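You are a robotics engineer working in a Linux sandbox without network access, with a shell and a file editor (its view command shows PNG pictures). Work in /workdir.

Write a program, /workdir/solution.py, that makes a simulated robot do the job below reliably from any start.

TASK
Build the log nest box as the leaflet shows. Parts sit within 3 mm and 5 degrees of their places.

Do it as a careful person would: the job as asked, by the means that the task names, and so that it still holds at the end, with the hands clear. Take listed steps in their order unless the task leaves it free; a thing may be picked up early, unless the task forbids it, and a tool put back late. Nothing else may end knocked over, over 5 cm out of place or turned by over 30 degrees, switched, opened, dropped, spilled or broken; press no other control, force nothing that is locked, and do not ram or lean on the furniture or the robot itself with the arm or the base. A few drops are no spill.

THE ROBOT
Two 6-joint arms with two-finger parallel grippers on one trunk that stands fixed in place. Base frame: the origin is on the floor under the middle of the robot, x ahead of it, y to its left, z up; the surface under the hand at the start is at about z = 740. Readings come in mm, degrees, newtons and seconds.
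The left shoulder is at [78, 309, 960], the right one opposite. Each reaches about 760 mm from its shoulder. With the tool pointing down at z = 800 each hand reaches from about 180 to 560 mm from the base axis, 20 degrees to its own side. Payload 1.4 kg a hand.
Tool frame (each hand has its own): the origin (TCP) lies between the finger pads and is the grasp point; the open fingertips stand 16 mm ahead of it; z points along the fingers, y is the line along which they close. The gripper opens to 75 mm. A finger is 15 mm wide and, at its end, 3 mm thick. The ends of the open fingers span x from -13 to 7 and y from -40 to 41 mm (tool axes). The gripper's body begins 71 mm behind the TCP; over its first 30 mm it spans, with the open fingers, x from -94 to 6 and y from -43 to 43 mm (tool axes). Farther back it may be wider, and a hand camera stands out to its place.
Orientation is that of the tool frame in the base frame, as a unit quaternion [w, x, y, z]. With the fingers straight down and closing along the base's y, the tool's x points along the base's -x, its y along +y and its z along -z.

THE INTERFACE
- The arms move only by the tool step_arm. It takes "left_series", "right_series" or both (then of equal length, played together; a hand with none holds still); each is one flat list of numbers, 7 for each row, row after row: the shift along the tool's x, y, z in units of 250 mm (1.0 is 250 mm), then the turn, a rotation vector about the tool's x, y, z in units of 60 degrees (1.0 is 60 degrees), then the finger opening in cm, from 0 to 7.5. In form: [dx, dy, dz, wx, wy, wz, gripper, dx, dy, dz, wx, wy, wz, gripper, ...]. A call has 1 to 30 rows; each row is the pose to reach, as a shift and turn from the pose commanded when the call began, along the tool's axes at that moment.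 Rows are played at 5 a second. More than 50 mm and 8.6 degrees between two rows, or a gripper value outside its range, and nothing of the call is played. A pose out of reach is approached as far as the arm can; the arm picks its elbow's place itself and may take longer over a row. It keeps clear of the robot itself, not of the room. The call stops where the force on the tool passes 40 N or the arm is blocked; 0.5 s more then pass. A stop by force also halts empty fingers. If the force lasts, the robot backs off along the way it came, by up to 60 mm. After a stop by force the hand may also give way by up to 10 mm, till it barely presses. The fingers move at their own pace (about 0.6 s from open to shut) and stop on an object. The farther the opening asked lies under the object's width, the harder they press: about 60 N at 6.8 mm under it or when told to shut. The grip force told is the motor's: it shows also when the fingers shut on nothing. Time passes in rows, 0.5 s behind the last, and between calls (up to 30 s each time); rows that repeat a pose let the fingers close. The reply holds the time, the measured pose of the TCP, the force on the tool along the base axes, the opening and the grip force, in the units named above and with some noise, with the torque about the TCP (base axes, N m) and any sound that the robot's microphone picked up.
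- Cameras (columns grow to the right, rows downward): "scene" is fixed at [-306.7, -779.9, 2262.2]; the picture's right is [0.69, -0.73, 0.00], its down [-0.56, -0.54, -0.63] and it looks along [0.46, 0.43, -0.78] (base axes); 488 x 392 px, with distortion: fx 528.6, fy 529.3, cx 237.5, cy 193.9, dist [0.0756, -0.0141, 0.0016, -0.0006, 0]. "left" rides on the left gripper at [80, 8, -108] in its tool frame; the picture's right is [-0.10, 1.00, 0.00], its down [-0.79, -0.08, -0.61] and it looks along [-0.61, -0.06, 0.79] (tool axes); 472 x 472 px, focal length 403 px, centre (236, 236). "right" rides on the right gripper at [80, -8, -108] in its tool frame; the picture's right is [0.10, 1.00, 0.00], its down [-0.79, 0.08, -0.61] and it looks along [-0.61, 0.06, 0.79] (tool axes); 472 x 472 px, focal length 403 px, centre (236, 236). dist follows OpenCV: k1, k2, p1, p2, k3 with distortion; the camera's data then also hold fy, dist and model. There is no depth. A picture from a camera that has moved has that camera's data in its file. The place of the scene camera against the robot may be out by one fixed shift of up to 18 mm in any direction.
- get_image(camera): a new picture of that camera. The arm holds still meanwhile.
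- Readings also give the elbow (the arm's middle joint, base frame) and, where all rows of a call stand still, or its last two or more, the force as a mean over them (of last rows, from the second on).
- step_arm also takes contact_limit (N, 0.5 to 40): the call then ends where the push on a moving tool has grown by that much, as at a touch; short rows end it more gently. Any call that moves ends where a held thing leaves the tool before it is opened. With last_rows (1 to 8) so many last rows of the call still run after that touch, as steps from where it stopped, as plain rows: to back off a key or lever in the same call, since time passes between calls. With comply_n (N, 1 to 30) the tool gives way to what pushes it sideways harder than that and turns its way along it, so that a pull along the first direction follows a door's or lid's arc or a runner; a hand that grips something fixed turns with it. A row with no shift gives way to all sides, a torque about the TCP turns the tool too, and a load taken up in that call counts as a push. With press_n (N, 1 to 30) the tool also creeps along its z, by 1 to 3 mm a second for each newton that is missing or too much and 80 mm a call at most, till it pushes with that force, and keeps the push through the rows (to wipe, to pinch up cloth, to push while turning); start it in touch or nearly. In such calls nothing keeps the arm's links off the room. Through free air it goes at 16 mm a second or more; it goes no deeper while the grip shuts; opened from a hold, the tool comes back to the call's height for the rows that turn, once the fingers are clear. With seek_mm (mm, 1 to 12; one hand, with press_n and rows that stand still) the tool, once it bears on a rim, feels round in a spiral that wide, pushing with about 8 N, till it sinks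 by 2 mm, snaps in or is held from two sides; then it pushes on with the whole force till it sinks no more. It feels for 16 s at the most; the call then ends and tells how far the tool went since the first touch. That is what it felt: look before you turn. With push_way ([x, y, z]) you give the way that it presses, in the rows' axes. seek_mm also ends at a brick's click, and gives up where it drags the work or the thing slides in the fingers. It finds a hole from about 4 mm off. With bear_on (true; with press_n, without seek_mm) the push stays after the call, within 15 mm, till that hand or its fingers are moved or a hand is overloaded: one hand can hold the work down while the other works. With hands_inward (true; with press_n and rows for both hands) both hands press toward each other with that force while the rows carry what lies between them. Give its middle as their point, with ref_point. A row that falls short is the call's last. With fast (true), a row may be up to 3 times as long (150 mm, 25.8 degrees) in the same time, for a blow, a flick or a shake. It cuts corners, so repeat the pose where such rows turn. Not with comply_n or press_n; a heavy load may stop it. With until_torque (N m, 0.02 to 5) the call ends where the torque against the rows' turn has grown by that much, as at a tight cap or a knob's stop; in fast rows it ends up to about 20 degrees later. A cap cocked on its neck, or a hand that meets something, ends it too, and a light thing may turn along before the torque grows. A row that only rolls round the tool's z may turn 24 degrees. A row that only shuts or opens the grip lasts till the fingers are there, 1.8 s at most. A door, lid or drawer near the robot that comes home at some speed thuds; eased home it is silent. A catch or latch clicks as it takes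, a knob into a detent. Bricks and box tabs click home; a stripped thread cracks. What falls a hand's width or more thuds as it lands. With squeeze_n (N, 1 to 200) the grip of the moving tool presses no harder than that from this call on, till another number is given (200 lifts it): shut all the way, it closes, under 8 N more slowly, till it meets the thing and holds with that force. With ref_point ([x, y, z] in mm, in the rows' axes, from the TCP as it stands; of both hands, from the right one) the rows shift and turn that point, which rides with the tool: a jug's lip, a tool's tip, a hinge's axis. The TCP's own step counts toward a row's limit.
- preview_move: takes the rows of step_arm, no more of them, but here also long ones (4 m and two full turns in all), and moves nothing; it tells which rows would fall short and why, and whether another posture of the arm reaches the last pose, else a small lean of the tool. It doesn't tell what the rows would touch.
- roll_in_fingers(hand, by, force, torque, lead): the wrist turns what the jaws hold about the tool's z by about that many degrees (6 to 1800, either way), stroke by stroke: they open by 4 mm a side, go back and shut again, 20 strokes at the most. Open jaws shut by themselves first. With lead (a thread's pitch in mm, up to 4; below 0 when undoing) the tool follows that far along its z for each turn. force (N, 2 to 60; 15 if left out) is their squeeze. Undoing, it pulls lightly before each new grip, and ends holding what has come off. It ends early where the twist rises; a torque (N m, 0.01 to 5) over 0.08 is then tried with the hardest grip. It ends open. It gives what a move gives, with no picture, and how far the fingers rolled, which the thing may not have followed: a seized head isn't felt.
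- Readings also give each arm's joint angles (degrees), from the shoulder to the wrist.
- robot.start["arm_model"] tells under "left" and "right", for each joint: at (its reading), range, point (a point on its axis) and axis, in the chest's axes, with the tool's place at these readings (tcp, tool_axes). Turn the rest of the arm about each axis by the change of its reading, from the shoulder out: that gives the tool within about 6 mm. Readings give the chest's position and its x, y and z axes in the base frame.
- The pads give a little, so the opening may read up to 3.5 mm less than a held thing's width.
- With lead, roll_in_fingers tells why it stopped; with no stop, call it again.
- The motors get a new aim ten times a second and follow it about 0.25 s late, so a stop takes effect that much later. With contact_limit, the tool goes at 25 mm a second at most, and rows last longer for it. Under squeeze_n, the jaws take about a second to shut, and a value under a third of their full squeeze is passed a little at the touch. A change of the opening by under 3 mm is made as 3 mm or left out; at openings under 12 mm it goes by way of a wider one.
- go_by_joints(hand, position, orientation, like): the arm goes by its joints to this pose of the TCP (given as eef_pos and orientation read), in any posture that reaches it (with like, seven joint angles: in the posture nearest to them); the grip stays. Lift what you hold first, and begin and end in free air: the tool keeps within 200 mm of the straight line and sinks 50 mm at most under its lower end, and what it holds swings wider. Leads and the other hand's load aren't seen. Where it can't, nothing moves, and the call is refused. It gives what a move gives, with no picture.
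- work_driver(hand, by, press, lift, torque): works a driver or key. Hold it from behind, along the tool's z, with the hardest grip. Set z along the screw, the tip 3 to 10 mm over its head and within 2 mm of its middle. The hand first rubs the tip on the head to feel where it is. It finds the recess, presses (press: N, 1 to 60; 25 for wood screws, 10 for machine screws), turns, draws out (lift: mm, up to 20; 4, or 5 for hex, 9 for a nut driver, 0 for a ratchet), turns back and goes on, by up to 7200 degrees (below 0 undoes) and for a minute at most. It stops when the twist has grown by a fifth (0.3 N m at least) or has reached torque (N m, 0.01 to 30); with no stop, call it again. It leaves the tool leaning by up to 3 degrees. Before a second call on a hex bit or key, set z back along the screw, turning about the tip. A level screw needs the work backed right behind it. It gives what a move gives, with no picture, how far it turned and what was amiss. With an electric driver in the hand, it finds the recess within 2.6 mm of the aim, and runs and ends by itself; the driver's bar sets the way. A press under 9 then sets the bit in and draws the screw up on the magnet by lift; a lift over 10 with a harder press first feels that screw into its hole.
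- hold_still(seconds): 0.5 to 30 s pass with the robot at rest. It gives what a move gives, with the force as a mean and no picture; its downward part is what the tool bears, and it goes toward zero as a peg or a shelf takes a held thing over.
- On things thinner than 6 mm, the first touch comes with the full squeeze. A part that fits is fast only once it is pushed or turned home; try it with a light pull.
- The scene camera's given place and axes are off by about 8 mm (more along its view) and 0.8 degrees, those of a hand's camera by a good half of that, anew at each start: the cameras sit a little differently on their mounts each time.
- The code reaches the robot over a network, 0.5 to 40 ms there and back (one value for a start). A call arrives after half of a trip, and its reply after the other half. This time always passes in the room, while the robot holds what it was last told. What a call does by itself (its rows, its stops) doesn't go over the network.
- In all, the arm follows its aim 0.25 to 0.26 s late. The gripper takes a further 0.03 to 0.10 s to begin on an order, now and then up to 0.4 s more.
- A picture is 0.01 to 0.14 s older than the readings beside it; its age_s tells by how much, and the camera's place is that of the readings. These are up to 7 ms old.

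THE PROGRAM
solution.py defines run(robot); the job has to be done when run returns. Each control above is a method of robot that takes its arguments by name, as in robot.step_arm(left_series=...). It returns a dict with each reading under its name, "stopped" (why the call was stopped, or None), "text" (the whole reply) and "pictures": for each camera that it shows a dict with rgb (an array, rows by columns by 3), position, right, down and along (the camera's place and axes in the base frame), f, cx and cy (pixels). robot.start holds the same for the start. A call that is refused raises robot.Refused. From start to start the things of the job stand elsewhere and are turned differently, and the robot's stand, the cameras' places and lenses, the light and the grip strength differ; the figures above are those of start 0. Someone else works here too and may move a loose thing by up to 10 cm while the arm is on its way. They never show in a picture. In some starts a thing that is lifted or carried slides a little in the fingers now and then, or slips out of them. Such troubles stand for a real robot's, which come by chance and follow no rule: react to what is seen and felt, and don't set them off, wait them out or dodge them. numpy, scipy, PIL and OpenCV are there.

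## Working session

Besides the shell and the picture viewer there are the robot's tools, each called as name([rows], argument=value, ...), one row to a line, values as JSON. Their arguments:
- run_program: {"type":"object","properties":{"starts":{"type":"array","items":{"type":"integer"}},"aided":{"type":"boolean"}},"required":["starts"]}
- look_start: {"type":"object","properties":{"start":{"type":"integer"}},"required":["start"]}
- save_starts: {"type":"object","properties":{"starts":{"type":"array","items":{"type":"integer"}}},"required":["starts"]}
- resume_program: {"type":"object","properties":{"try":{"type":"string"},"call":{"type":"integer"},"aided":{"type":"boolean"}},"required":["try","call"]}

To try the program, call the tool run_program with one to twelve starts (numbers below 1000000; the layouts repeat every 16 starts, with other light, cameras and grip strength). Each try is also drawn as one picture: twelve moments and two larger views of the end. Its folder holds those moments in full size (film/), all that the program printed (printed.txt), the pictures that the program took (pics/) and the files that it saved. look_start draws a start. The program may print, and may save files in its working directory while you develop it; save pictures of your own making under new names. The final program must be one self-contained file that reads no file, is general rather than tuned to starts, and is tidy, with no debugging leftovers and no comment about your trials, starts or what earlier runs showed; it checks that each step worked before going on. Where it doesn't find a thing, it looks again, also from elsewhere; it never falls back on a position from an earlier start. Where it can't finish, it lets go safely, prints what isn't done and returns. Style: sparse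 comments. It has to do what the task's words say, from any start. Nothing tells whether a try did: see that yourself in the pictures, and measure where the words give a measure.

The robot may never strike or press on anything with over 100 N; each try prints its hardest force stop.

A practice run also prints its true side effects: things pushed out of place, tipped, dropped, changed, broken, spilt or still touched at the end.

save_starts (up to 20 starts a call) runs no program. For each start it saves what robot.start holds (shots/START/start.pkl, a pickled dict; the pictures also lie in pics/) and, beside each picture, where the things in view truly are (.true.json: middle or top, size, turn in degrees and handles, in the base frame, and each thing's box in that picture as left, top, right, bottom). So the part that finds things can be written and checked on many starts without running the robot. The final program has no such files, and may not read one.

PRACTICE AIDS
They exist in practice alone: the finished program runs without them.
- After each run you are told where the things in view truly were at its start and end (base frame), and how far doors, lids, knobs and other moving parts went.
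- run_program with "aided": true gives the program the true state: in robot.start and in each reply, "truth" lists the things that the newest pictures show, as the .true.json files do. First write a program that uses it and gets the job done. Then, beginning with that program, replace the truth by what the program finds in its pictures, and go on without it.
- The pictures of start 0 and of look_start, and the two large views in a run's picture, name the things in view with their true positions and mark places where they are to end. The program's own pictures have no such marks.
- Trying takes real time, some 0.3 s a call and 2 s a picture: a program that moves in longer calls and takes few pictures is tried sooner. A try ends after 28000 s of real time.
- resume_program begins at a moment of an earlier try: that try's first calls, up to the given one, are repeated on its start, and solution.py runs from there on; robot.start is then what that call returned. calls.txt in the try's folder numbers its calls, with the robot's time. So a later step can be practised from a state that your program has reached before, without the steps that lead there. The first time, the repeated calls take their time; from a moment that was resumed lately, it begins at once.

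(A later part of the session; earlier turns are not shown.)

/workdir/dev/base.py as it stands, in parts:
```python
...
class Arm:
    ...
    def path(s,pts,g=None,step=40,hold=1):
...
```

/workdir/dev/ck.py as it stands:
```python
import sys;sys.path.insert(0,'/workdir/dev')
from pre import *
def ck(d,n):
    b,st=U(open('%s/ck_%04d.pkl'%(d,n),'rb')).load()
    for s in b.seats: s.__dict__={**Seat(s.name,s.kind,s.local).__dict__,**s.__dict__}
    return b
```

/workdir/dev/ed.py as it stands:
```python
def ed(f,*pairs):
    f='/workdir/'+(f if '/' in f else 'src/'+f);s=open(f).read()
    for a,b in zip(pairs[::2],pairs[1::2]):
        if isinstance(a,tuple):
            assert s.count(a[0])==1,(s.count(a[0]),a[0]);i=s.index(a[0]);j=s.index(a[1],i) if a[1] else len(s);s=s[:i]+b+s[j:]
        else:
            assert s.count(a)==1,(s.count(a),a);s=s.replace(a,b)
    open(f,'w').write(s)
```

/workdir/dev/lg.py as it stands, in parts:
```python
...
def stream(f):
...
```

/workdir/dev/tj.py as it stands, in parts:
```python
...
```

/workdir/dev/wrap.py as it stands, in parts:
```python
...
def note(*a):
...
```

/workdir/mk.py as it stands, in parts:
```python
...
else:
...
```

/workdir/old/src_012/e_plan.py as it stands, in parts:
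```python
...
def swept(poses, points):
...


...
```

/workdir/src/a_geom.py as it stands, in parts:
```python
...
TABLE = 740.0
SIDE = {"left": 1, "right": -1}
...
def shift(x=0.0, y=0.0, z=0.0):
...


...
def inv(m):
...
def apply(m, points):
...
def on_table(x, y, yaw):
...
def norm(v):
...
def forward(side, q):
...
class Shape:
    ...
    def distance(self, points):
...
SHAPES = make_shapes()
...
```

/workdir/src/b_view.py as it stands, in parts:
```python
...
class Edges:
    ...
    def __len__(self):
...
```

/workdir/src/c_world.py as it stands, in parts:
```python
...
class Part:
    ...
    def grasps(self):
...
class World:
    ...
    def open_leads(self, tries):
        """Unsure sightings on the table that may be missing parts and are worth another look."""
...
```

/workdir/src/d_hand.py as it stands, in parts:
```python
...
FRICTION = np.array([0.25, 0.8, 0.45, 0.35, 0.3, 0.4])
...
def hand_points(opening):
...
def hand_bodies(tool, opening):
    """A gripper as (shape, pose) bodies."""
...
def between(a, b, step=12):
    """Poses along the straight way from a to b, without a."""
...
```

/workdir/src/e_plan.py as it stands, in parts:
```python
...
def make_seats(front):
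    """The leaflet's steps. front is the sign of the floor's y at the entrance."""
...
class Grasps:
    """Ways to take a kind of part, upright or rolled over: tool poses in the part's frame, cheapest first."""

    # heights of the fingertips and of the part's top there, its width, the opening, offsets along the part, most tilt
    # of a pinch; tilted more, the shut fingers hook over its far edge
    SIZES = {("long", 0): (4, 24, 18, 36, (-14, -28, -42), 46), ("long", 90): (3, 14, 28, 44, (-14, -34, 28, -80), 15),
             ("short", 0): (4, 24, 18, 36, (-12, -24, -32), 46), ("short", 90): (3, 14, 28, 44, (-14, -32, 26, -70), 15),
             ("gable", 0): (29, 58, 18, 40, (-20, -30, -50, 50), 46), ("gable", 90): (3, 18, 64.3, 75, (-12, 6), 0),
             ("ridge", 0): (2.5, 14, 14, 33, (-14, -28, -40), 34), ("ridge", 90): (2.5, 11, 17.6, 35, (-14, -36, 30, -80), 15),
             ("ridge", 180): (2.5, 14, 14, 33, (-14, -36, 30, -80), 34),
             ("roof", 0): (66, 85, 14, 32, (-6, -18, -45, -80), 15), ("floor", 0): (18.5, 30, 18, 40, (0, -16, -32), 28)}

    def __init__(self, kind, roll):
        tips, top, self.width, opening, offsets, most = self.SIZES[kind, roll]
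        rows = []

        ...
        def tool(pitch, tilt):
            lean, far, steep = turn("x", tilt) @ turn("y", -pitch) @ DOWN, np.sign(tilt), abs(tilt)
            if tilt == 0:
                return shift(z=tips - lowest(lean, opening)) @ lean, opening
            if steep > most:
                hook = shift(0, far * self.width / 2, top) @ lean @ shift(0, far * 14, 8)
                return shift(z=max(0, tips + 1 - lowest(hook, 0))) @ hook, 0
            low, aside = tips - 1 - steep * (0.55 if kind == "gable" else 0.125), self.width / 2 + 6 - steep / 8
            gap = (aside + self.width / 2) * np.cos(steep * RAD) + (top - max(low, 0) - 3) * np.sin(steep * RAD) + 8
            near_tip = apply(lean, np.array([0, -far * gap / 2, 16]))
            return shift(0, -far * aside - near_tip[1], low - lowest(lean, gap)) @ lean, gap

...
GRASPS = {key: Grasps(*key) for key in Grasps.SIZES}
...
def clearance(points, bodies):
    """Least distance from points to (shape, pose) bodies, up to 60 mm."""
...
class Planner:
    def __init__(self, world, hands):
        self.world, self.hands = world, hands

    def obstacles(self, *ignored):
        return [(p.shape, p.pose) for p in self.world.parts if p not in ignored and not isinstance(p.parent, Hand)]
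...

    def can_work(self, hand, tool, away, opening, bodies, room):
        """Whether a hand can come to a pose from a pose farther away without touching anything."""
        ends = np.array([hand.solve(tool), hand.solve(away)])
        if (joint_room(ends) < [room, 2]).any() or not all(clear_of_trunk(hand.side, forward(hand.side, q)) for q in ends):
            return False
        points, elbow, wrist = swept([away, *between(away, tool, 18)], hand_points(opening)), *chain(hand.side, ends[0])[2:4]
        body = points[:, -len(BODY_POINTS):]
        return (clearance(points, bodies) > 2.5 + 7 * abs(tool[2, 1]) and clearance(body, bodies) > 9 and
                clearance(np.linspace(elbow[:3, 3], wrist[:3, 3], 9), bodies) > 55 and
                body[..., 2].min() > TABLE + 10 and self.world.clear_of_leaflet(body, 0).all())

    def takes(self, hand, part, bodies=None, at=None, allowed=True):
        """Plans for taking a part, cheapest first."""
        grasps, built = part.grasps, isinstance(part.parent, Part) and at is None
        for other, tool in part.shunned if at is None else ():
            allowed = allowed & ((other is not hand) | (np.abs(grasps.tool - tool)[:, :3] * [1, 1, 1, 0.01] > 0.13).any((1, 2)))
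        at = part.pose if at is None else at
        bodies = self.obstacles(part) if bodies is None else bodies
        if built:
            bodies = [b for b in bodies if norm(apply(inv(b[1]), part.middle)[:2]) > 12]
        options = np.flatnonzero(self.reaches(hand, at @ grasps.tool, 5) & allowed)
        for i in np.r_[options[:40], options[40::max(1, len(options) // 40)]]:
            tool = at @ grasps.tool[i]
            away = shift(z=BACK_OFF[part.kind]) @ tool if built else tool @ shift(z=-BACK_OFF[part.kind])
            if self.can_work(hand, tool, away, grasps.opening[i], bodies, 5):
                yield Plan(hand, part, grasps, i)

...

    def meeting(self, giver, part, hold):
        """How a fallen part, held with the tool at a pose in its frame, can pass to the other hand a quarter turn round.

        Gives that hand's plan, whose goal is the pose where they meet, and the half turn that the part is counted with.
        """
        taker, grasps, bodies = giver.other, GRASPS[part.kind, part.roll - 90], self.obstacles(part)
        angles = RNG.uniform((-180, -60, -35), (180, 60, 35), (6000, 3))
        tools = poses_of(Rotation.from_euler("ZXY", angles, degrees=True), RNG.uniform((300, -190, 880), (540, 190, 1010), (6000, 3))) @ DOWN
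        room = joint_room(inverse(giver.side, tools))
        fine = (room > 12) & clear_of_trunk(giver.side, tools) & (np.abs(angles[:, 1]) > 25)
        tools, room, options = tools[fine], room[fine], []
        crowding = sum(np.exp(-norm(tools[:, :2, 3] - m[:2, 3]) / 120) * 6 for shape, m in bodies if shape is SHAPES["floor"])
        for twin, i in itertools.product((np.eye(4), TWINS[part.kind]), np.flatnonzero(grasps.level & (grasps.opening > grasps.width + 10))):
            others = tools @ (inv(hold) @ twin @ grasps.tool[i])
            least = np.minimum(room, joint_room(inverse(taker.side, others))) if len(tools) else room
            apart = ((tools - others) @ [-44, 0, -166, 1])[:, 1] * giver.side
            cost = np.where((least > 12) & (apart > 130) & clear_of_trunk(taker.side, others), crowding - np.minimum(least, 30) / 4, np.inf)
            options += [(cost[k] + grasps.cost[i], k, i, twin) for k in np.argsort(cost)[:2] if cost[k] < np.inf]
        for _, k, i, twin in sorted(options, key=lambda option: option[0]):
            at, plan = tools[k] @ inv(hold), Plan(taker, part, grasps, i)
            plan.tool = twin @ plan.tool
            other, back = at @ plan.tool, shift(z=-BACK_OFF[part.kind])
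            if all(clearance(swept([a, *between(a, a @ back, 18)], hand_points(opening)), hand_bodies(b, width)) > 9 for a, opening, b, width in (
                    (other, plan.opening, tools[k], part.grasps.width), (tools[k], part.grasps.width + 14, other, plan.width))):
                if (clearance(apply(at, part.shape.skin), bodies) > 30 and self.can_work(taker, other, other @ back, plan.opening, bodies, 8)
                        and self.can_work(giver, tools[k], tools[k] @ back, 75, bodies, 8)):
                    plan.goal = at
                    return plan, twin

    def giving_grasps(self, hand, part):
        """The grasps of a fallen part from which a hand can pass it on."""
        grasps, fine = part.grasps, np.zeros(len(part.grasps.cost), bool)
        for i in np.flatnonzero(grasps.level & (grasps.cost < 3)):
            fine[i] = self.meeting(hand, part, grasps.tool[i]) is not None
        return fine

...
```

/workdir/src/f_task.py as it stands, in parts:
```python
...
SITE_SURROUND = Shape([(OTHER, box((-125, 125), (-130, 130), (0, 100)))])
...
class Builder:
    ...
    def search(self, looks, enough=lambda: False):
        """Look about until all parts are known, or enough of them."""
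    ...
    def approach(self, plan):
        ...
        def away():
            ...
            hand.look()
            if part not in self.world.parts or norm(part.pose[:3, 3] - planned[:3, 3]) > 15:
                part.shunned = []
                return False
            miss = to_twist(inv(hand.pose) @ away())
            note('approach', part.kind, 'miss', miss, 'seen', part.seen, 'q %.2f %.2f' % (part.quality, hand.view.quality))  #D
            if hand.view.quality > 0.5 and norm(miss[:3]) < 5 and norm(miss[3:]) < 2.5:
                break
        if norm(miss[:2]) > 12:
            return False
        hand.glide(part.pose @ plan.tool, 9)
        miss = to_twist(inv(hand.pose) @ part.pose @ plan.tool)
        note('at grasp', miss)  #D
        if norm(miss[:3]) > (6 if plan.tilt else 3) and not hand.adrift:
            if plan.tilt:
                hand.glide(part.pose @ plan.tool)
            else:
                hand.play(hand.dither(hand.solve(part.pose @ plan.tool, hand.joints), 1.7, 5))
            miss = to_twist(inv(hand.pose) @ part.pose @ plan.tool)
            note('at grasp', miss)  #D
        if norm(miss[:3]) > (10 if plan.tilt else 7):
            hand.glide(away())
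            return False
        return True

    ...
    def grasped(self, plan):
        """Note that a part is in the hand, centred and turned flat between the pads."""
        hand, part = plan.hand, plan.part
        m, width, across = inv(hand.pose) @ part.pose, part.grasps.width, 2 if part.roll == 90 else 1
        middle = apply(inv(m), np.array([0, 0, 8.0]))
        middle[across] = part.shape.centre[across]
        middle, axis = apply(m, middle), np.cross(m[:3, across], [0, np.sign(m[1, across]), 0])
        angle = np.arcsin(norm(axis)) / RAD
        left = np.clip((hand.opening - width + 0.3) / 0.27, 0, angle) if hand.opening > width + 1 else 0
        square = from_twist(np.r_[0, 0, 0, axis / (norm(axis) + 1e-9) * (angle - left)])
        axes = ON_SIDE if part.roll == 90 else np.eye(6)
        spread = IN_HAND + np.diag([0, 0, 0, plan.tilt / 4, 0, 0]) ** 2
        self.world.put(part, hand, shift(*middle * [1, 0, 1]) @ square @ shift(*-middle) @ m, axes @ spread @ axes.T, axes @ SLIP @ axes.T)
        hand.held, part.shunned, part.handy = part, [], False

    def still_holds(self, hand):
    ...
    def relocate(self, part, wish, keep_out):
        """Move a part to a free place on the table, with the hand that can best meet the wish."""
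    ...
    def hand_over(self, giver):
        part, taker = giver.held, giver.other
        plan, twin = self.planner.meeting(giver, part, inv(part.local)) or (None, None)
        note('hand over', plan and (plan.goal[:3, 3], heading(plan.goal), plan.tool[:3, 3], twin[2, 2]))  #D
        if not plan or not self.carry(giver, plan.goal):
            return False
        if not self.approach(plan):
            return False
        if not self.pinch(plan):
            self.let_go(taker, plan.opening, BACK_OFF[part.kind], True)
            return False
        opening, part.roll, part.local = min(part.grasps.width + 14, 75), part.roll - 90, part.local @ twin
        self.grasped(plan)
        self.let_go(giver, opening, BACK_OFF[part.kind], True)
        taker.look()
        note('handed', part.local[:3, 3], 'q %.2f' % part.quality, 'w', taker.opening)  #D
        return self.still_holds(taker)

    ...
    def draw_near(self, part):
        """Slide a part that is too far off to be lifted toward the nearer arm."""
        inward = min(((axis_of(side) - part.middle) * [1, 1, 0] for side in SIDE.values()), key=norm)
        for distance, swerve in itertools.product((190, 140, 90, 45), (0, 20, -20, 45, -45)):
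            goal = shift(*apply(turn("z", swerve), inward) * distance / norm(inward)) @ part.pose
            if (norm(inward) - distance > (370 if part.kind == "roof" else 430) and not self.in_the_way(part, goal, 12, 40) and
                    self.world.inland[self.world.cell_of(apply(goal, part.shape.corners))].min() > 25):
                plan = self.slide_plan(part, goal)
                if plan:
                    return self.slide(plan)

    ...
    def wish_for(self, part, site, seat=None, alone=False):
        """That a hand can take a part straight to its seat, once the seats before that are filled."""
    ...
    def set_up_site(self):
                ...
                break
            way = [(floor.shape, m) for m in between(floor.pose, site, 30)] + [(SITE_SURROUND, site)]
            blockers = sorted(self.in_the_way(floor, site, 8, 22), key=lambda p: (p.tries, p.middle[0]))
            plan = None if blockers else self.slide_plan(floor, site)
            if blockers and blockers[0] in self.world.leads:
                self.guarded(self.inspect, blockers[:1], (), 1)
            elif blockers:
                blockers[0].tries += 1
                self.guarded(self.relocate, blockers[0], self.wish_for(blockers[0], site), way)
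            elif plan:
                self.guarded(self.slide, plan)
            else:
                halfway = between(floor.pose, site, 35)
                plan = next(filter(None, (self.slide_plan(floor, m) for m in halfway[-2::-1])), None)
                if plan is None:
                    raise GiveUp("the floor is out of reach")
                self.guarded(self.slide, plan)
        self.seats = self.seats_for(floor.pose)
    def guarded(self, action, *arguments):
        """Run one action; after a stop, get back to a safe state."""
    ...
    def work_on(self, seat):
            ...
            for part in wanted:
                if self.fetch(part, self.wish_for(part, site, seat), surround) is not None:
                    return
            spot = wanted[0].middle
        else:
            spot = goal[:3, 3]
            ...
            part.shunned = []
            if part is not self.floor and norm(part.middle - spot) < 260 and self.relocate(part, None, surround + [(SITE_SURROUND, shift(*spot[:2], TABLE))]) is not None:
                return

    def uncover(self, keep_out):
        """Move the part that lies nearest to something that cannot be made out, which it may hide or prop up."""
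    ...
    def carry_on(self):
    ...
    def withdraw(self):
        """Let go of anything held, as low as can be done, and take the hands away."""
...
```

```bash
cd /workdir && cat > /tmp/e3.py <<'E'
import sys;sys.path.insert(0,'/workdir/dev')
from ed import ed
ed('e_plan.py',
'("gable", 0): (29, 58, 18, 40,','("gable", 0): (29, 63, 18, 40,',
'''            low, aside = tips - 1 - steep * (0.55 if kind == "gable" else 0.125), self.width / 2 + 6 - steep / 8
''','''            sink, shy = (0.55, 0.25) if kind == "gable" else (0.125, -0.125)  # a gable must meet the upper finger first
            low, aside = tips - 1 - steep * sink, self.width / 2 + 6 + steep * shy
''',
'''        self.world, self.hands = world, hands
''','''        self.world, self.hands = world, hands
        self.daring = 0  # grows while parts lie too close together for any grasp
''',
'''    def can_work(self, hand, tool, away, opening, bodies, room):''','''    def can_work(self, hand, tool, away, opening, bodies, room, daring=0):''',
'''clearance(points, bodies) > 2.5 + 7 * abs(tool[2, 1]) and''','''clearance(points, bodies) > 2.5 + 7 * abs(tool[2, 1]) - daring and''',
'''            if self.can_work(hand, tool, away, grasps.opening[i], bodies, 5):''','''            if self.can_work(hand, tool, away, grasps.opening[i], bodies, 5, self.daring):''',
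'''    def meeting(self, giver, part, hold):''','''    def meeting(self, giver, part, hold, margin):''',
'''hand_bodies(b, width)) > 9 for a''','''hand_bodies(b, width)) > margin for a''',
'''self.meeting(hand, part, grasps.tool[i]) is not None''','''self.meeting(hand, part, grasps.tool[i], 10) is not None''',
)
ed('f_task.py',
'''        plan, twin = self.planner.meeting(giver, part, inv(part.local)) or (None, None)
''','''        meetings = (self.planner.meeting(giver, part, inv(part.local), margin) for margin in (9, 7.5, 6))
        plan, twin = next(filter(None, meetings), (None, None))
''',
'''        if norm(miss[:2]) > 12:
            return False
''','''        if norm(miss[:2]) > 12:
            return False
        others = self.planner.obstacles(part) + [(p.shape, p.pose) for p in self.world.open_leads(3.5)]
        way = swept(between(away(), part.pose @ plan.tool, 18), hand_points(plan.opening))
        if part.parent is None and clearance(way, others) < -self.planner.daring:
            note('! in the way', clearance(way, others))  #D
            self.search(3)
            return False
''',
'''        hand.held, part.shunned, part.handy = part, [], False
''','''        hand.held, part.shunned, part.handy, self.planner.daring = part, [], False, 0
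''',
'''            if part is not self.floor and norm(part.middle - spot) < 260 and self.relocate(part, None, surround + [(SITE_SURROUND, shift(*spot[:2], TABLE))]) is not None:
                return
''','''            if part is not self.floor and norm(part.middle - spot) < 260 and self.relocate(part, None, surround + [(SITE_SURROUND, shift(*spot[:2], TABLE))]) is not None:
                return
        planner.daring = min(planner.daring + 2, 8)
''',
'''                self.guarded(self.relocate, blockers[0], self.wish_for(blockers[0], site), way)
''','''                if self.guarded(self.relocate, blockers[0], self.wish_for(blockers[0], site), way) is None:
                    self.planner.daring = np.clip(2 * blockers[0].tries - 2, self.planner.daring, 8)
''',
'''            if (norm(inward) - distance > (370 if part.kind == "roof" else 430) and''','''            if (norm(inward) - distance > (370 if part.kind in ("roof", "gable") else 430) and''',
)
E
python3 /tmp/e3.py && python3 mk.py && cat dev/wrap.py && cat dev/lib.py | head -20 && python3 - <<'E'
import sys;sys.path.insert(0,'/workdir/dev')
from ck import *
g=GRASPS['gable',0]
for t in (8,22,34,46,52):
    i=np.flatnonzero(g.tilt==t)[0];m=g.tool[i];o=g.opening[i]
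    print(t,o.round(1),[apply(m,np.array([0,s*o/2,16.])).round(1) for s in(-1,1)],m[:3,2].round(2),SHAPES['gable'].distance(swept([m,m@shift(z=-15),m@shift(z=-30),m@shift(z=-7)],hand_points(o)).reshape(-1,3)).min().round(1))
E
```

```text
# ---- development wrapper
import pickle as _pk, time as _t, os as _os, sys as _sys, traceback as _tb
np.set_printoptions(precision=1,suppress=True,linewidth=200,legacy='1.25')
class Rec:
    def __init__(s,robot,n=0): s.r=robot;s.start=robot.start;s.Refused=robot.Refused;s.n=n;s.log=[];s.clock=0
    def __getattr__(s,name):
        def call(**kw):
            try: o=getattr(s.r,name)(**kw)
            except s.Refused as e: note('REFUSED',name,str(e)[:200]);raise
            s.n+=1;s.clock=o.get('clock',s.clock)
            if o.get('stopped'): note('STOP',o['stopped'],o['text'][-300:].replace('\n',' | '))
            c={k:v for k,v in o.items() if k!='pictures'};c['pictures']={h:{**p,'rgb':cv2.imencode('.png',p['rgb'])[1]} for h,p in o.get('pictures',{}).items()}
            _pk.dump((name,kw,c),_LOG);_LOG.flush()
            return o
        return call
def note(*a):
    print('%d'%REC.n,*a,file=_NOTES,flush=True)
Camera.cast=property(lambda s:s.__dict__['cast'] if 'cast' in s.__dict__ else s.cast_sum/s.cast_weight,lambda s,v:s.__dict__.__setitem__('cast',v))
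class _P(_pk.Pickler):
    def persistent_id(s,o):
        if isinstance(o,Rec): return 'robot'
        if isinstance(o,type) and globals().get(o.__name__) is o: return 'class:'+o.__name__
        if isinstance(o,Shape):
            for k,v in SHAPES.items():
                if v is o: return 'shape:'+k
class _U(_pk.Unpickler):
    def persistent_load(s,i): return REC if i=='robot' else SHAPES[i[6:]] if i.startswith('shape:') else globals()[i[6:]]
def checkpoint(b):
    note('checkpoint t=%.0f cpu=%.0f clock=%.0f'%(_t.time()-_T0,_t.process_time(),REC.clock))
    with open('ck_%04d.pkl'%REC.n,'wb') as f: _P(f).dump((b,RNG.bit_generator.state))
_look=Hand.look
def _predump(self,picture):
    import io,zlib,gc
    hs=[o for o in gc.get_objects() if type(o) is Hand];vs=[h.view for h in hs]
    for h in hs: h.view=None
    f=io.BytesIO();_P(f).dump((self,{**picture,'rgb':cv2.imencode('.png',picture['rgb'])[1]}))
    for h,v in zip(hs,vs): h.view=v
    _os.makedirs('pre',exist_ok=True);open('pre/%04d.z'%REC.n,'wb').write(zlib.compress(f.getvalue(),1))
def _dlook(self,picture=None,*a,**k):
    picture=picture or self.snap();_predump(self,picture)
    _look(self,picture,*a,**k);v=self.view
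    _pk.dump((REC.n,self.name,v.eye,v.quality,[(p.kind,p.pose,p.roll,type(p.parent).__name__,p.quality) for p in self.world.parts]),_VIEWS);_VIEWS.flush()
Hand.look=_dlook
_read=Hand.read
def _dread(self,reply):
    _read(self,reply);print(REC.n,self.name,*np.r_[self.aim,self.joints,self.sag,reply[self.name+'_ft_force']].round(3),file=_MOVES,flush=True)
Hand.read=_dread
_run=run
def run(robot):
    global _MOVES,REC,_LOG,_NOTES,_T0,_VIEWS
    _T0=_t.time();_MOVES=open('moves.txt','w');_LOG=open('log.pkl','wb');_NOTES=open('notes.txt','w');_VIEWS=open('views.pkl','wb');REC=Rec(robot)
    _pk.dump(robot.start,open('start.pkl','wb'))
    try:
        if RESUME:
            REC.n=int(RESUME[-8:-4]);note('resume',REC.n);b,st=_U(open(RESUME,'rb')).load();RNG.bit_generator.state=st;DEV(b) if DEV else b.carry_on()
        else: _run(REC)
    except Exception:
        note(_tb.format_exc());print(_tb.format_exc().splitlines()[-1])
    note('END t=%.0f cpu=%.0f'%(_t.time()-_T0,_t.process_time()))
import os;os.environ['OPENBLAS_NUM_THREADS']='1'
import pickle,time,json,sys,glob
for f in sorted(glob.glob('/workdir/src/[a-x]_*.py')): exec(compile(open(f).read(),f,'exec'))
np.set_printoptions(precision=2,suppress=True,linewidth=200)
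from mont import mont
def note(*a): print(*a)
def truth(s):
    T={}
    for c in ['scene','left','right']:
        for t in json.load(open(f'/workdir/shots/{s}/pics/000_{c}.true.json'))['things']:
            n={'nest box floor':'floor','long log':'long','short log':'short','holed gable':'gable','plain gable':'gable'}[t['name']]
            T[tuple(t['centre'])]=(n,np.array([*t['centre'][:2],t['yaw']],float),t['name'])
    return list(T.values())
def overlay(view,world,eye,sc=1,text=''):
    im=cv2.resize(view.rgb[...,::-1].astype(np.uint8),None,fx=sc,fy=sc,interpolation=cv2.INTER_CUBIC)
    P=[p for p in world.parts if World.in_sight(view,p)]
    if P:
        e=view.edges([(p.shape,inv(eye)@p.pose) for p in P],range(len(P)),4 if sc==1 else 3)
        col=dict(long=(0,0,255),short=(255,0,255),gable=(0,140,0),ridge=(0,255,255),floor=(255,255,0),roof=(255,255,255))
        for u,b in zip(e.uv,e.body): cv2.circle(im,tuple(np.round(((u+.5)*sc-.5)*8).astype(int)),5,(0,0,0) if P[b].roll else col[P[b].kind],-1,cv2.LINE_AA,3)
8 38.8 [array([-15.9, -17. ,  25.8]), array([-15.9,  21.4,  31.2])] [ 0.26  0.13 -0.96] 6.9
22 51.9 [array([-15.9, -20.5,  18.7]), array([-15.9,  27.6,  38.1])] [ 0.26  0.36 -0.9 ] 5.9
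34 63.3 [array([-15.9, -23.5,  12.5]), array([-15.9,  29. ,  47.9])] [ 0.26  0.54 -0.8 ] 6.0
46 73.9 [array([-15.9, -26.5,   6.1]), array([-15.9,  24.8,  59.3])] [ 0.26  0.69 -0.67] 6.5
52 0.0 [array([-13.8,  35.9,  59.8]), array([-13.8,  35.9,  59.8])] [ 0.26  0.76 -0.59] 5.4
```

```bash
cd /workdir && cat > /tmp/d1.py <<'E'
def DEV(b):
    b.planner.daring=0
    b.carry_on(); b.withdraw()
E
python3 mk.py runs/017_start55/ck_0405.pkl /tmp/d1.py
```

```text
(no output)
```

resume_program(try="017_start55", call=405, aided=true)

```text
start 55: the program ran to its end; ended at 906 s after 128 calls; force stops 0; side effects: none; picture: runs/018_start55/film.png
truly, at the start (base frame, mm): nest box floor middle [616.0, -115.0, 755.0], turned -96.0 degrees; long log middle [388.0, 144.0, 754.0], turned -99.0 degrees; long log middle [417.0, 397.0, 754.0], turned 34.0 degrees; short log middle [440.0, -318.0, 754.0], turned -127.0 degrees; short log middle [402.0, -212.0, 754.0], turned -2.0 degrees; long log middle [330.0, 190.0, 754.0], turned -91.0 degrees; long log middle [478.0, 160.0, 754.0], turned -66.0 degrees; short log middle [485.0, -655.0, 754.0], turned 128.0 degrees; short log middle [434.0, -415.0, 754.0], turned -6.0 degrees; long log middle [566.0, 138.0, 754.0], turned -92.0 degrees; long log middle [627.0, 140.0, 754.0], turned -88.0 degrees; short log middle [413.0, -457.0, 754.0], turned 0.0 degrees; short log middle [527.0, -510.0, 754.0], turned 0.0 degrees; long log middle [684.0, 103.0, 754.0], turned -89.0 degrees; long log middle [378.0, -54.0, 754.0], turned -83.0 degrees; holed gable middle [606.0, 319.0, 772.0], turned -163.0 degrees
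truly, at the end (base frame, mm): nest box floor middle [423.0, -29.0, 755.0], turned -91.0 degrees; long log middle [424.0, -80.0, 825.0], turned -1.0 degrees; long log middle [425.0, 24.0, 798.0], turned -1.0 degrees; short log middle [362.0, -28.0, 784.0], turned -91.0 degrees; long log middle [424.0, 24.0, 770.0], turned -1.0 degrees; long log middle [423.0, -80.0, 770.0], turned -1.0 degrees; short log middle [363.0, -28.0, 839.0], turned -91.0 degrees; long log middle [426.0, 23.0, 825.0], turned -1.0 degrees; long log middle [424.0, -81.0, 853.0], turned -1.0 degrees; short log middle [363.0, -28.0, 812.0], turned 89.0 degrees; long log middle [426.0, 23.0, 853.0], turned -1.0 degrees; long log middle [424.0, -80.0, 798.0], turned -1.0 degrees; holed gable middle [363.0, -28.0, 885.0], turned 89.0 degrees; green roof middle [425.0, -29.0, 909.0], turned -91.0 degrees
```

```bash
cd /workdir; d=$(ls -d runs/* | tail -1); echo $d; python3 dev/sm.py $d | head -12 | cut -c1-400; python3 dev/tj.py $d 1 18 730 100 80 | cut -c1-150
```

```text
runs/018_start55
runs/018_start55 
  405:pg! <405 relocate gable [745 100 772] ('left', 40, 19)> 
  429:pgl ad aD   | 451:hgl aD  
  468:rll <472 pinch width 12.8 tilt 0 pitch 21> aD  
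  487:r0! <487 relocate roof [ 776 -357 782] []> <494 slid roof False [ 587 -342 782] -103 goal [ 586 -341] -103 -58> s1 
  496:r0! <496 relocate roof [ 678 -348 782] []> <505 slid roof True [ 498 -332 782] -110 goal [ 489 -334 ] -106 -28> 
  505:r1r <509 pinch width 13.4 tilt 0 pitch 21> aaD  END t=1177 cpu=19
above 6 med [ 0.7  0.2 17.7  0.7  0.3 17.8] sd [0.4 0.2 2.8 0.4 0.4 2.8]
felt 4 med [ 0.2 -0.5  0.8  0.2 -0.5  0.4] sd [0.7 1.  0.6 0.7 1.1 0.4]
down 4 med [ 0.1 -0.4  0.8  0.1 -0.5  0.6] sd [0.3 0.3 0.5 0.3 0.3 0.2]
released 4 med [ 0.1 -0.2  0.3  0.1 -0.3  0.3] sd [1.  0.5 0.3 1.  0.5 0.3]
in hand 5 med [-1.   0.  -0.4  0.  -0.1  0. ] sd [1.5 0.  1.4 0.  0.4 0.1]
1 step l [697. 149. 817.] w 69.1 F [2. 1. 0.]
2 get_ l 0 w None F 0
3 step l [695. 148. 814.] w 69.1 F [ 4. -1. -1.]
4 get_ l 0 w None F 0
5 step l [728. 123. 772.] w 69.1 F [-3.  1.  0.]
6 step l [730. 122. 777.] w 64.0 F [ 3. -1.  1.]
7 step l [729. 122. 773.] w 58.9 F [ 2. -1. -0.]
8 step l [729. 122. 774.] w 54.1 F [2. 0. 1.]
9 step l [731. 122. 775.] w 49.0 F [1. 0. 0.]
10 step l [732. 122. 775.] w 44.2 F [2. 0. 1.]
11 step l [733. 122. 777.] w 39.0 F [ 2. -0. -0.]
12 step l [735. 121. 780.] w 34.2 F [2. 0. 0.]
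13 step l [734. 121. 780.] w 28.2 F [ 1. -0.  0.]
14 step l [732. 122. 775.] w 24.3 F [ 5. -1. -0.]
15 step l [731. 122. 774.] w 18.2 F [ 0. -1.  0.]
16 step l [731. 122. 774.] w 17.3 F [-1.  0.  1.]
17 step l [702. 141. 795.] w 17.3 F [ 3. -1. -2.]
18 get_ l 0 w None F 0 plain[700, 118, 780] y-82 t38
```

```bash
cd /workdir && cat dev/de.py dev/tr.py; python3 dev/de.py runs/017* | cut -c1-200
```

```text
# estimated per-layer offsets (base axes) just before the ridge goes on
import sys;sys.path.insert(0,'/workdir/dev')
from vw import *
S=make_seats(1)
for d in sys.argv[1:]:
    last=None
    for n,h,eye,q,P in (v[:5] for v in stream(d+'/views.pkl')):
        F=[p for p in P if p[0]=='floor']
        B=[p for p in P if p[3]=='Part']
        if F and len(B)<=16: last=(F[0][1],B)
    F,B=last;E={}
    for p in B:
        for i,s in enumerate(S):
            e=(p[1]-F@s.local)[:3,3]
            if s.kind==p[0] and norm(e)<7: E.setdefault(i//2,[]).append(e)
    m=np.array([np.mean(E[k],0) for k in sorted(E)])
    print(d[5:],'x',*['%4.1f'%v for v in m[:,0]],'| y',*['%4.1f'%v for v in m[:,1]],'floor',F[:3,3].round(1))
# true offsets of the built parts from their nominal places: python3 dev/tr.py runs
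import sys;sys.path.insert(0,'/workdir/dev')
from vw import *
K={'long log':'long','short log':'short','holed gable':'gable','plain gable':'gable','green roof':'roof','nest box floor':'floor'}
A=[]
for d in sys.argv[1:]:
    last={};floor=None;names=set()
    for name,kw,o in stream(d+'/log.pkl'):
        T=o.get('truth',[])
        f=[t for t in T if t['name']=='nest box floor']
        if not f: continue
        F=on_table(*f[0]['centre'][:2],f[0]['yaw'])
        if floor is not None and abs(wrap(f[0]['yaw']-heading(floor)))>45: last={}
        floor=F
        for t in T:
            k=K.get(t['name'],'ridge')
            for i,s in enumerate(make_seats(1)):
                if s.kind==k:
                    c=apply(F@s.local,SHAPES[k].centre);e=np.array(t['centre'])-c
                    if norm(e)<9: last[i]=(e,wrap(t['yaw']-heading(F@s.local),180),t['tilt'])
    rows=[[last[i][0] for i in g if i in last] for g in [(2*j,2*j+1) for j in range(8)]+[(16,),(17,)]]
    m=np.array([np.mean(r,0) if r else [np.nan]*3 for r in rows]);A.append(m)
    print(d[5:],'x',*['%4.1f'%v for v in m[:,0]],'| y',*['%4.1f'%v for v in m[:,1]],'| z',*['%.0f'%v for v in m[-4:,2]],'| max %.1f'%max([norm(v[0]) for v in last.values()]+[0]),'yaw',max([abs(v[1]) for v in last.values()]+[0]).__round__(),'tilt',max([v[2] for v in last.values()]+[0]),len(last))
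import warnings;warnings.simplefilter('ignore')
print('mean',np.nanmean(A,0).T.round(1))
017_start22 x -0.1  0.7  0.7  0.7  0.7  0.9  0.9  1.2 | y  0.4  0.1 -0.3 -0.2 -0.1 -0.2  0.1  0.0 floor [398.6 -46.4 740. ]
017_start26 x -0.2  0.2  0.3  0.8  1.0  0.8  0.8  0.9 | y -0.2 -0.6 -0.2 -0.1  0.2  0.0 -0.1  0.3 floor [427.7 -57.5 740.1]
017_start27 x  0.4  1.0  0.8  0.9  1.2  1.7  1.4  1.7 | y  0.6  0.3  0.2 -0.1  0.1  0.4  0.5  0.7 floor [407.8  42.7 740.3]
017_start28 x -0.0  0.9  0.7  1.1  1.1  1.4  1.4  1.9 | y  0.6  0.1  0.2 -0.2 -0.3 -0.4 -0.7 -0.7 floor [412.2 -47.5 740.2]
017_start29 x  0.3  1.2  0.9  1.4  1.1  1.2  0.8  1.3 | y  0.2 -0.1 -0.1 -0.2  0.2  0.5  0.4  0.3 floor [427.2  45.8 740.2]
017_start30 x  0.1  0.3  0.3  0.1  0.4  0.5  0.5  1.1 | y  0.5  0.5  0.4  0.4  0.3  0.7  0.4  0.7 floor [385.2  67.6 740.1]
017_start32 x  0.2  0.4  0.3  0.8  0.9  0.9  0.9  1.6 | y  0.1 -0.1  0.0 -0.4 -0.2 -0.0 -0.2  0.4 floor [450.5  25.5 740.2]
017_start36 x  0.4  1.2  1.2  1.8  1.5  1.7  1.2  1.7 | y  0.0 -0.5 -0.3 -0.4  0.1  0.2  0.3  0.1 floor [451.2  43.5 740.2]
017_start39 x  0.2  0.9  0.8  1.4  1.0  1.0  0.5  0.8 | y  0.4  0.4  0.7  0.3  0.4  0.2 -0.2  0.3 floor [443.8   4.2 740.1]
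017_start40 x  0.3  0.5  0.4  0.5  0.6  0.8  0.7  1.4 | y  0.2 -0.1  0.3  0.2  0.1  0.2 -0.0 -0.2 floor [407.  -26.1 740. ]
017_start47 x -0.3  0.2  0.3  0.7  0.6  0.9  0.9  1.4 | y  0.4  0.5  0.8  0.7  0.6 -0.2 -0.2 -0.0 floor [438.3  44.5 740.1]
017_start55 x  0.2  1.2  1.2  1.6  1.4  2.0  1.2 | y  0.4  0.2  0.8  0.8  0.4  0.4  0.6 floor [436.4 -29.  740.1]
```

```bash
cd /workdir && cat > dev/rel.py <<'E'
# true offset of each seated part from its supports: held down, fingers open, risen, and at the end
import sys,re;sys.path.insert(0,'/workdir/dev')
from vw import *
K={'long log':'long','short log':'short','holed gable':'gable','plain gable':'gable'}
S=make_seats(1);R={}
for d in sys.argv[1:]:
    L=list(stream(d+'/log.pkl'));notes=[l.split() for l in open(d+'/notes.txt')]
    fl=[[t for t in o.get('truth',[]) if t['name']=='nest box floor'] for _,_,o in L];fl=[f[0] for f in fl if f][-1]
    F=on_table(*fl['centre'][:2],fl['yaw'])
    def offs(o):
        E={}
        for t in o.get('truth',[]):
            for i,s in enumerate(S):
                if s.kind==K.get(t['name']):
                    e=np.array(t['centre'])-apply(F@s.local,SHAPES[s.kind].centre)
                    if norm(e)<7: E[i]=e
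        return E
    seen=set()
    for l in notes:
        if l[1]=='released':
            n=int(l[0]);E=[offs(L[k-1][2]) for k in (n-3,n-2,n-1,n)];h='left' if 'left_series' in L[n-3][1] else 'right'
            new=[i for i in E[-1] if i not in seen and all(i in e for e in E)];seen|=set(E[-1])
            if len(new)!=1: continue
            i=new[0];b=[j for j in (i//2*2-2,i//2*2-1) if all(j in e for e in E)]
            if i<2 or not b: continue
            p=[np.array(L[k-1][2][h+'_eef_pos']) for k in (n-4,n-2)]
            R.setdefault((S[i].kind,h,i%2==seen.__len__()%2 if 0 else 'first' if (i^1) not in E[0] else 'second'),[]).append(np.r_[[e[i][:2] for e in E]+[np.mean([e[j][:2] for j in b],0) for e in (E[0],E[-1])]+[(p[1]-p[0])[:2]]].ravel())
for k in sorted(R):
    v=np.array(R[k]);print(k,len(v),'x: held/open/risen/look, sup held/after, hand',v[:,0::2].mean(0).round(2),'y',v[:,1::2].mean(0).round(2))
E
python3 dev/rel.py runs/017*; python3 dev/rel.py runs/016*
```

```text
('gable', 'left', 'first') 11 x: held/open/risen/look, sup held/after, hand [ 0.7  0.8  0.8  0.8  0.8  0.8 -0.1] y [ 0.1  0.2  0.2  0.2  0.   0.  -0. ]
('long', 'left', 'first') 32 x: held/open/risen/look, sup held/after, hand [0.5 0.6 0.6 0.6 0.5 0.5 0.1] y [ 0.4  0.4  0.4  0.4  0.3  0.3 -0.1]
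('long', 'left', 'second') 34 x: held/open/risen/look, sup held/after, hand [0.6 0.7 0.7 0.7 0.7 0.8 0.1] y [ 0.5  0.5  0.5  0.5  0.6  0.6 -0.1]
('long', 'right', 'first') 4 x: held/open/risen/look, sup held/after, hand [0.9 0.9 0.9 0.9 1.2 1.2 0.1] y [-1.  -1.  -1.  -1.  -0.8 -0.8  0.2]
('long', 'right', 'second') 2 x: held/open/risen/look, sup held/after, hand [0.5 0.5 0.5 0.5 0.2 0.5 0. ] y [-0.5 -0.5 -0.5 -0.5 -0.2 -0.2 -0.1]
('short', 'left', 'first') 2 x: held/open/risen/look, sup held/after, hand [0.5 0.5 0.5 0.5 0.2 0.5 1.2] y [ 1.   1.   1.   1.   0.2  0.2 -0.5]
('short', 'left', 'second') 2 x: held/open/risen/look, sup held/after, hand [0.5 0.5 0.5 0.5 0.2 0.2 1. ] y [ 0.5  0.5  0.5  0.5  0.   0.  -0.6]
('short', 'right', 'first') 35 x: held/open/risen/look, sup held/after, hand [ 0.6  0.7  0.7  0.7  0.6  0.6 -0. ] y [-0.2 -0.1 -0.1 -0.1  0.   0.   0.1]
('short', 'right', 'second') 33 x: held/open/risen/look, sup held/after, hand [0.5 0.5 0.5 0.5 0.5 0.6 0.2] y [-0.6 -0.4 -0.4 -0.4 -0.3 -0.2  0.1]Traceback (most recent call last):
  File "/workdir/dev/rel.py", line 26, in <module>
    p=[np.array(L[k-1][2][h+'_eef_pos']) for k in (n-4,n-2)]
                ~~~~~~~~~^^^^^^^^^^^^^^
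KeyError: 'left_eef_pos'
```

```bash
cd /workdir && cat > /tmp/fe.py <<'E'
import sys,re;sys.path.insert(0,'/workdir/dev')
from vw import *
R={}
for d in sys.argv[1:]:
    M={(int(l.split()[0]),l.split()[1]):np.array(l.split()[2:],float) for l in open(d+'/moves.txt')}
    cur=None
    for l in open(d+'/notes.txt'):
        w=l.split()
        if w[1]=='---' and "'" in l: cur=(w[2],l.split("'")[1])
        if w[1]=='felt' and cur[0] in('long','short'):
            m=M.get((int(w[0]),cur[1]));m0=M.get((int(w[0])-2,cur[1]));s=SIDE[cur[1]]
            if m is None or m0 is None: continue
            a,j,sag=m[:6],m[6:12],m[12:18]
            R.setdefault(cur,[]).append(np.r_[(forward(s,a+sag)-forward(s,j))[:3,3],(forward(s,j)-forward(s,m0[6:12]))[:3,3],(a+sag-j)/FRICTION,m[18:]])
for k in R:
    v=np.array(R[k]);print(k,len(v),'cmd-read',v[:,:3].mean(0).round(1),'read-above',v[:,3:6].mean(0).round(1),'lag/fr',v[:,6:12].mean(0).round(1),'F',v[:,12:].mean(0).round(1),'sd',v[:,:3].std(0).round(1))
E
python3 /tmp/fe.py runs/017*
```

```text
('long', 'right') 12 cmd-read [-0.4  0.2 -4.5] read-above [ -0.4   0.5 -16.6] lag/fr [ 0.2  0.7  0.3 -1.4  0.1  0.2] F [0.  0.1 1.6] sd [1.1 0.7 2.4]
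('long', 'left') 90 cmd-read [-1.   0.1 -3.8] read-above [ -0.6  -0.1 -18.2] lag/fr [ 0.2  0.4  0.7 -1.1 -0.2  0.1] F [ 0.2 -0.   1.3] sd [1.  0.7 1.1]
('short', 'right') 73 cmd-read [-1.3  0.1 -3.6] read-above [  0.1  -0.1 -18.3] lag/fr [ 0.1  0.4  0.7 -1.  -0.7  0.1] F [-0.1  0.1  1.2] sd [1.1 0.7 1.5]
('short', 'left') 4 cmd-read [-0.3  0.2 -2.8] read-above [ -1.3   0.3 -20.2] lag/fr [-0.2  0.4  0.2 -0.8 -0.4 -0.1] F [-2.9  1.5  0.2] sd [0.6 0.4 0.1]
```

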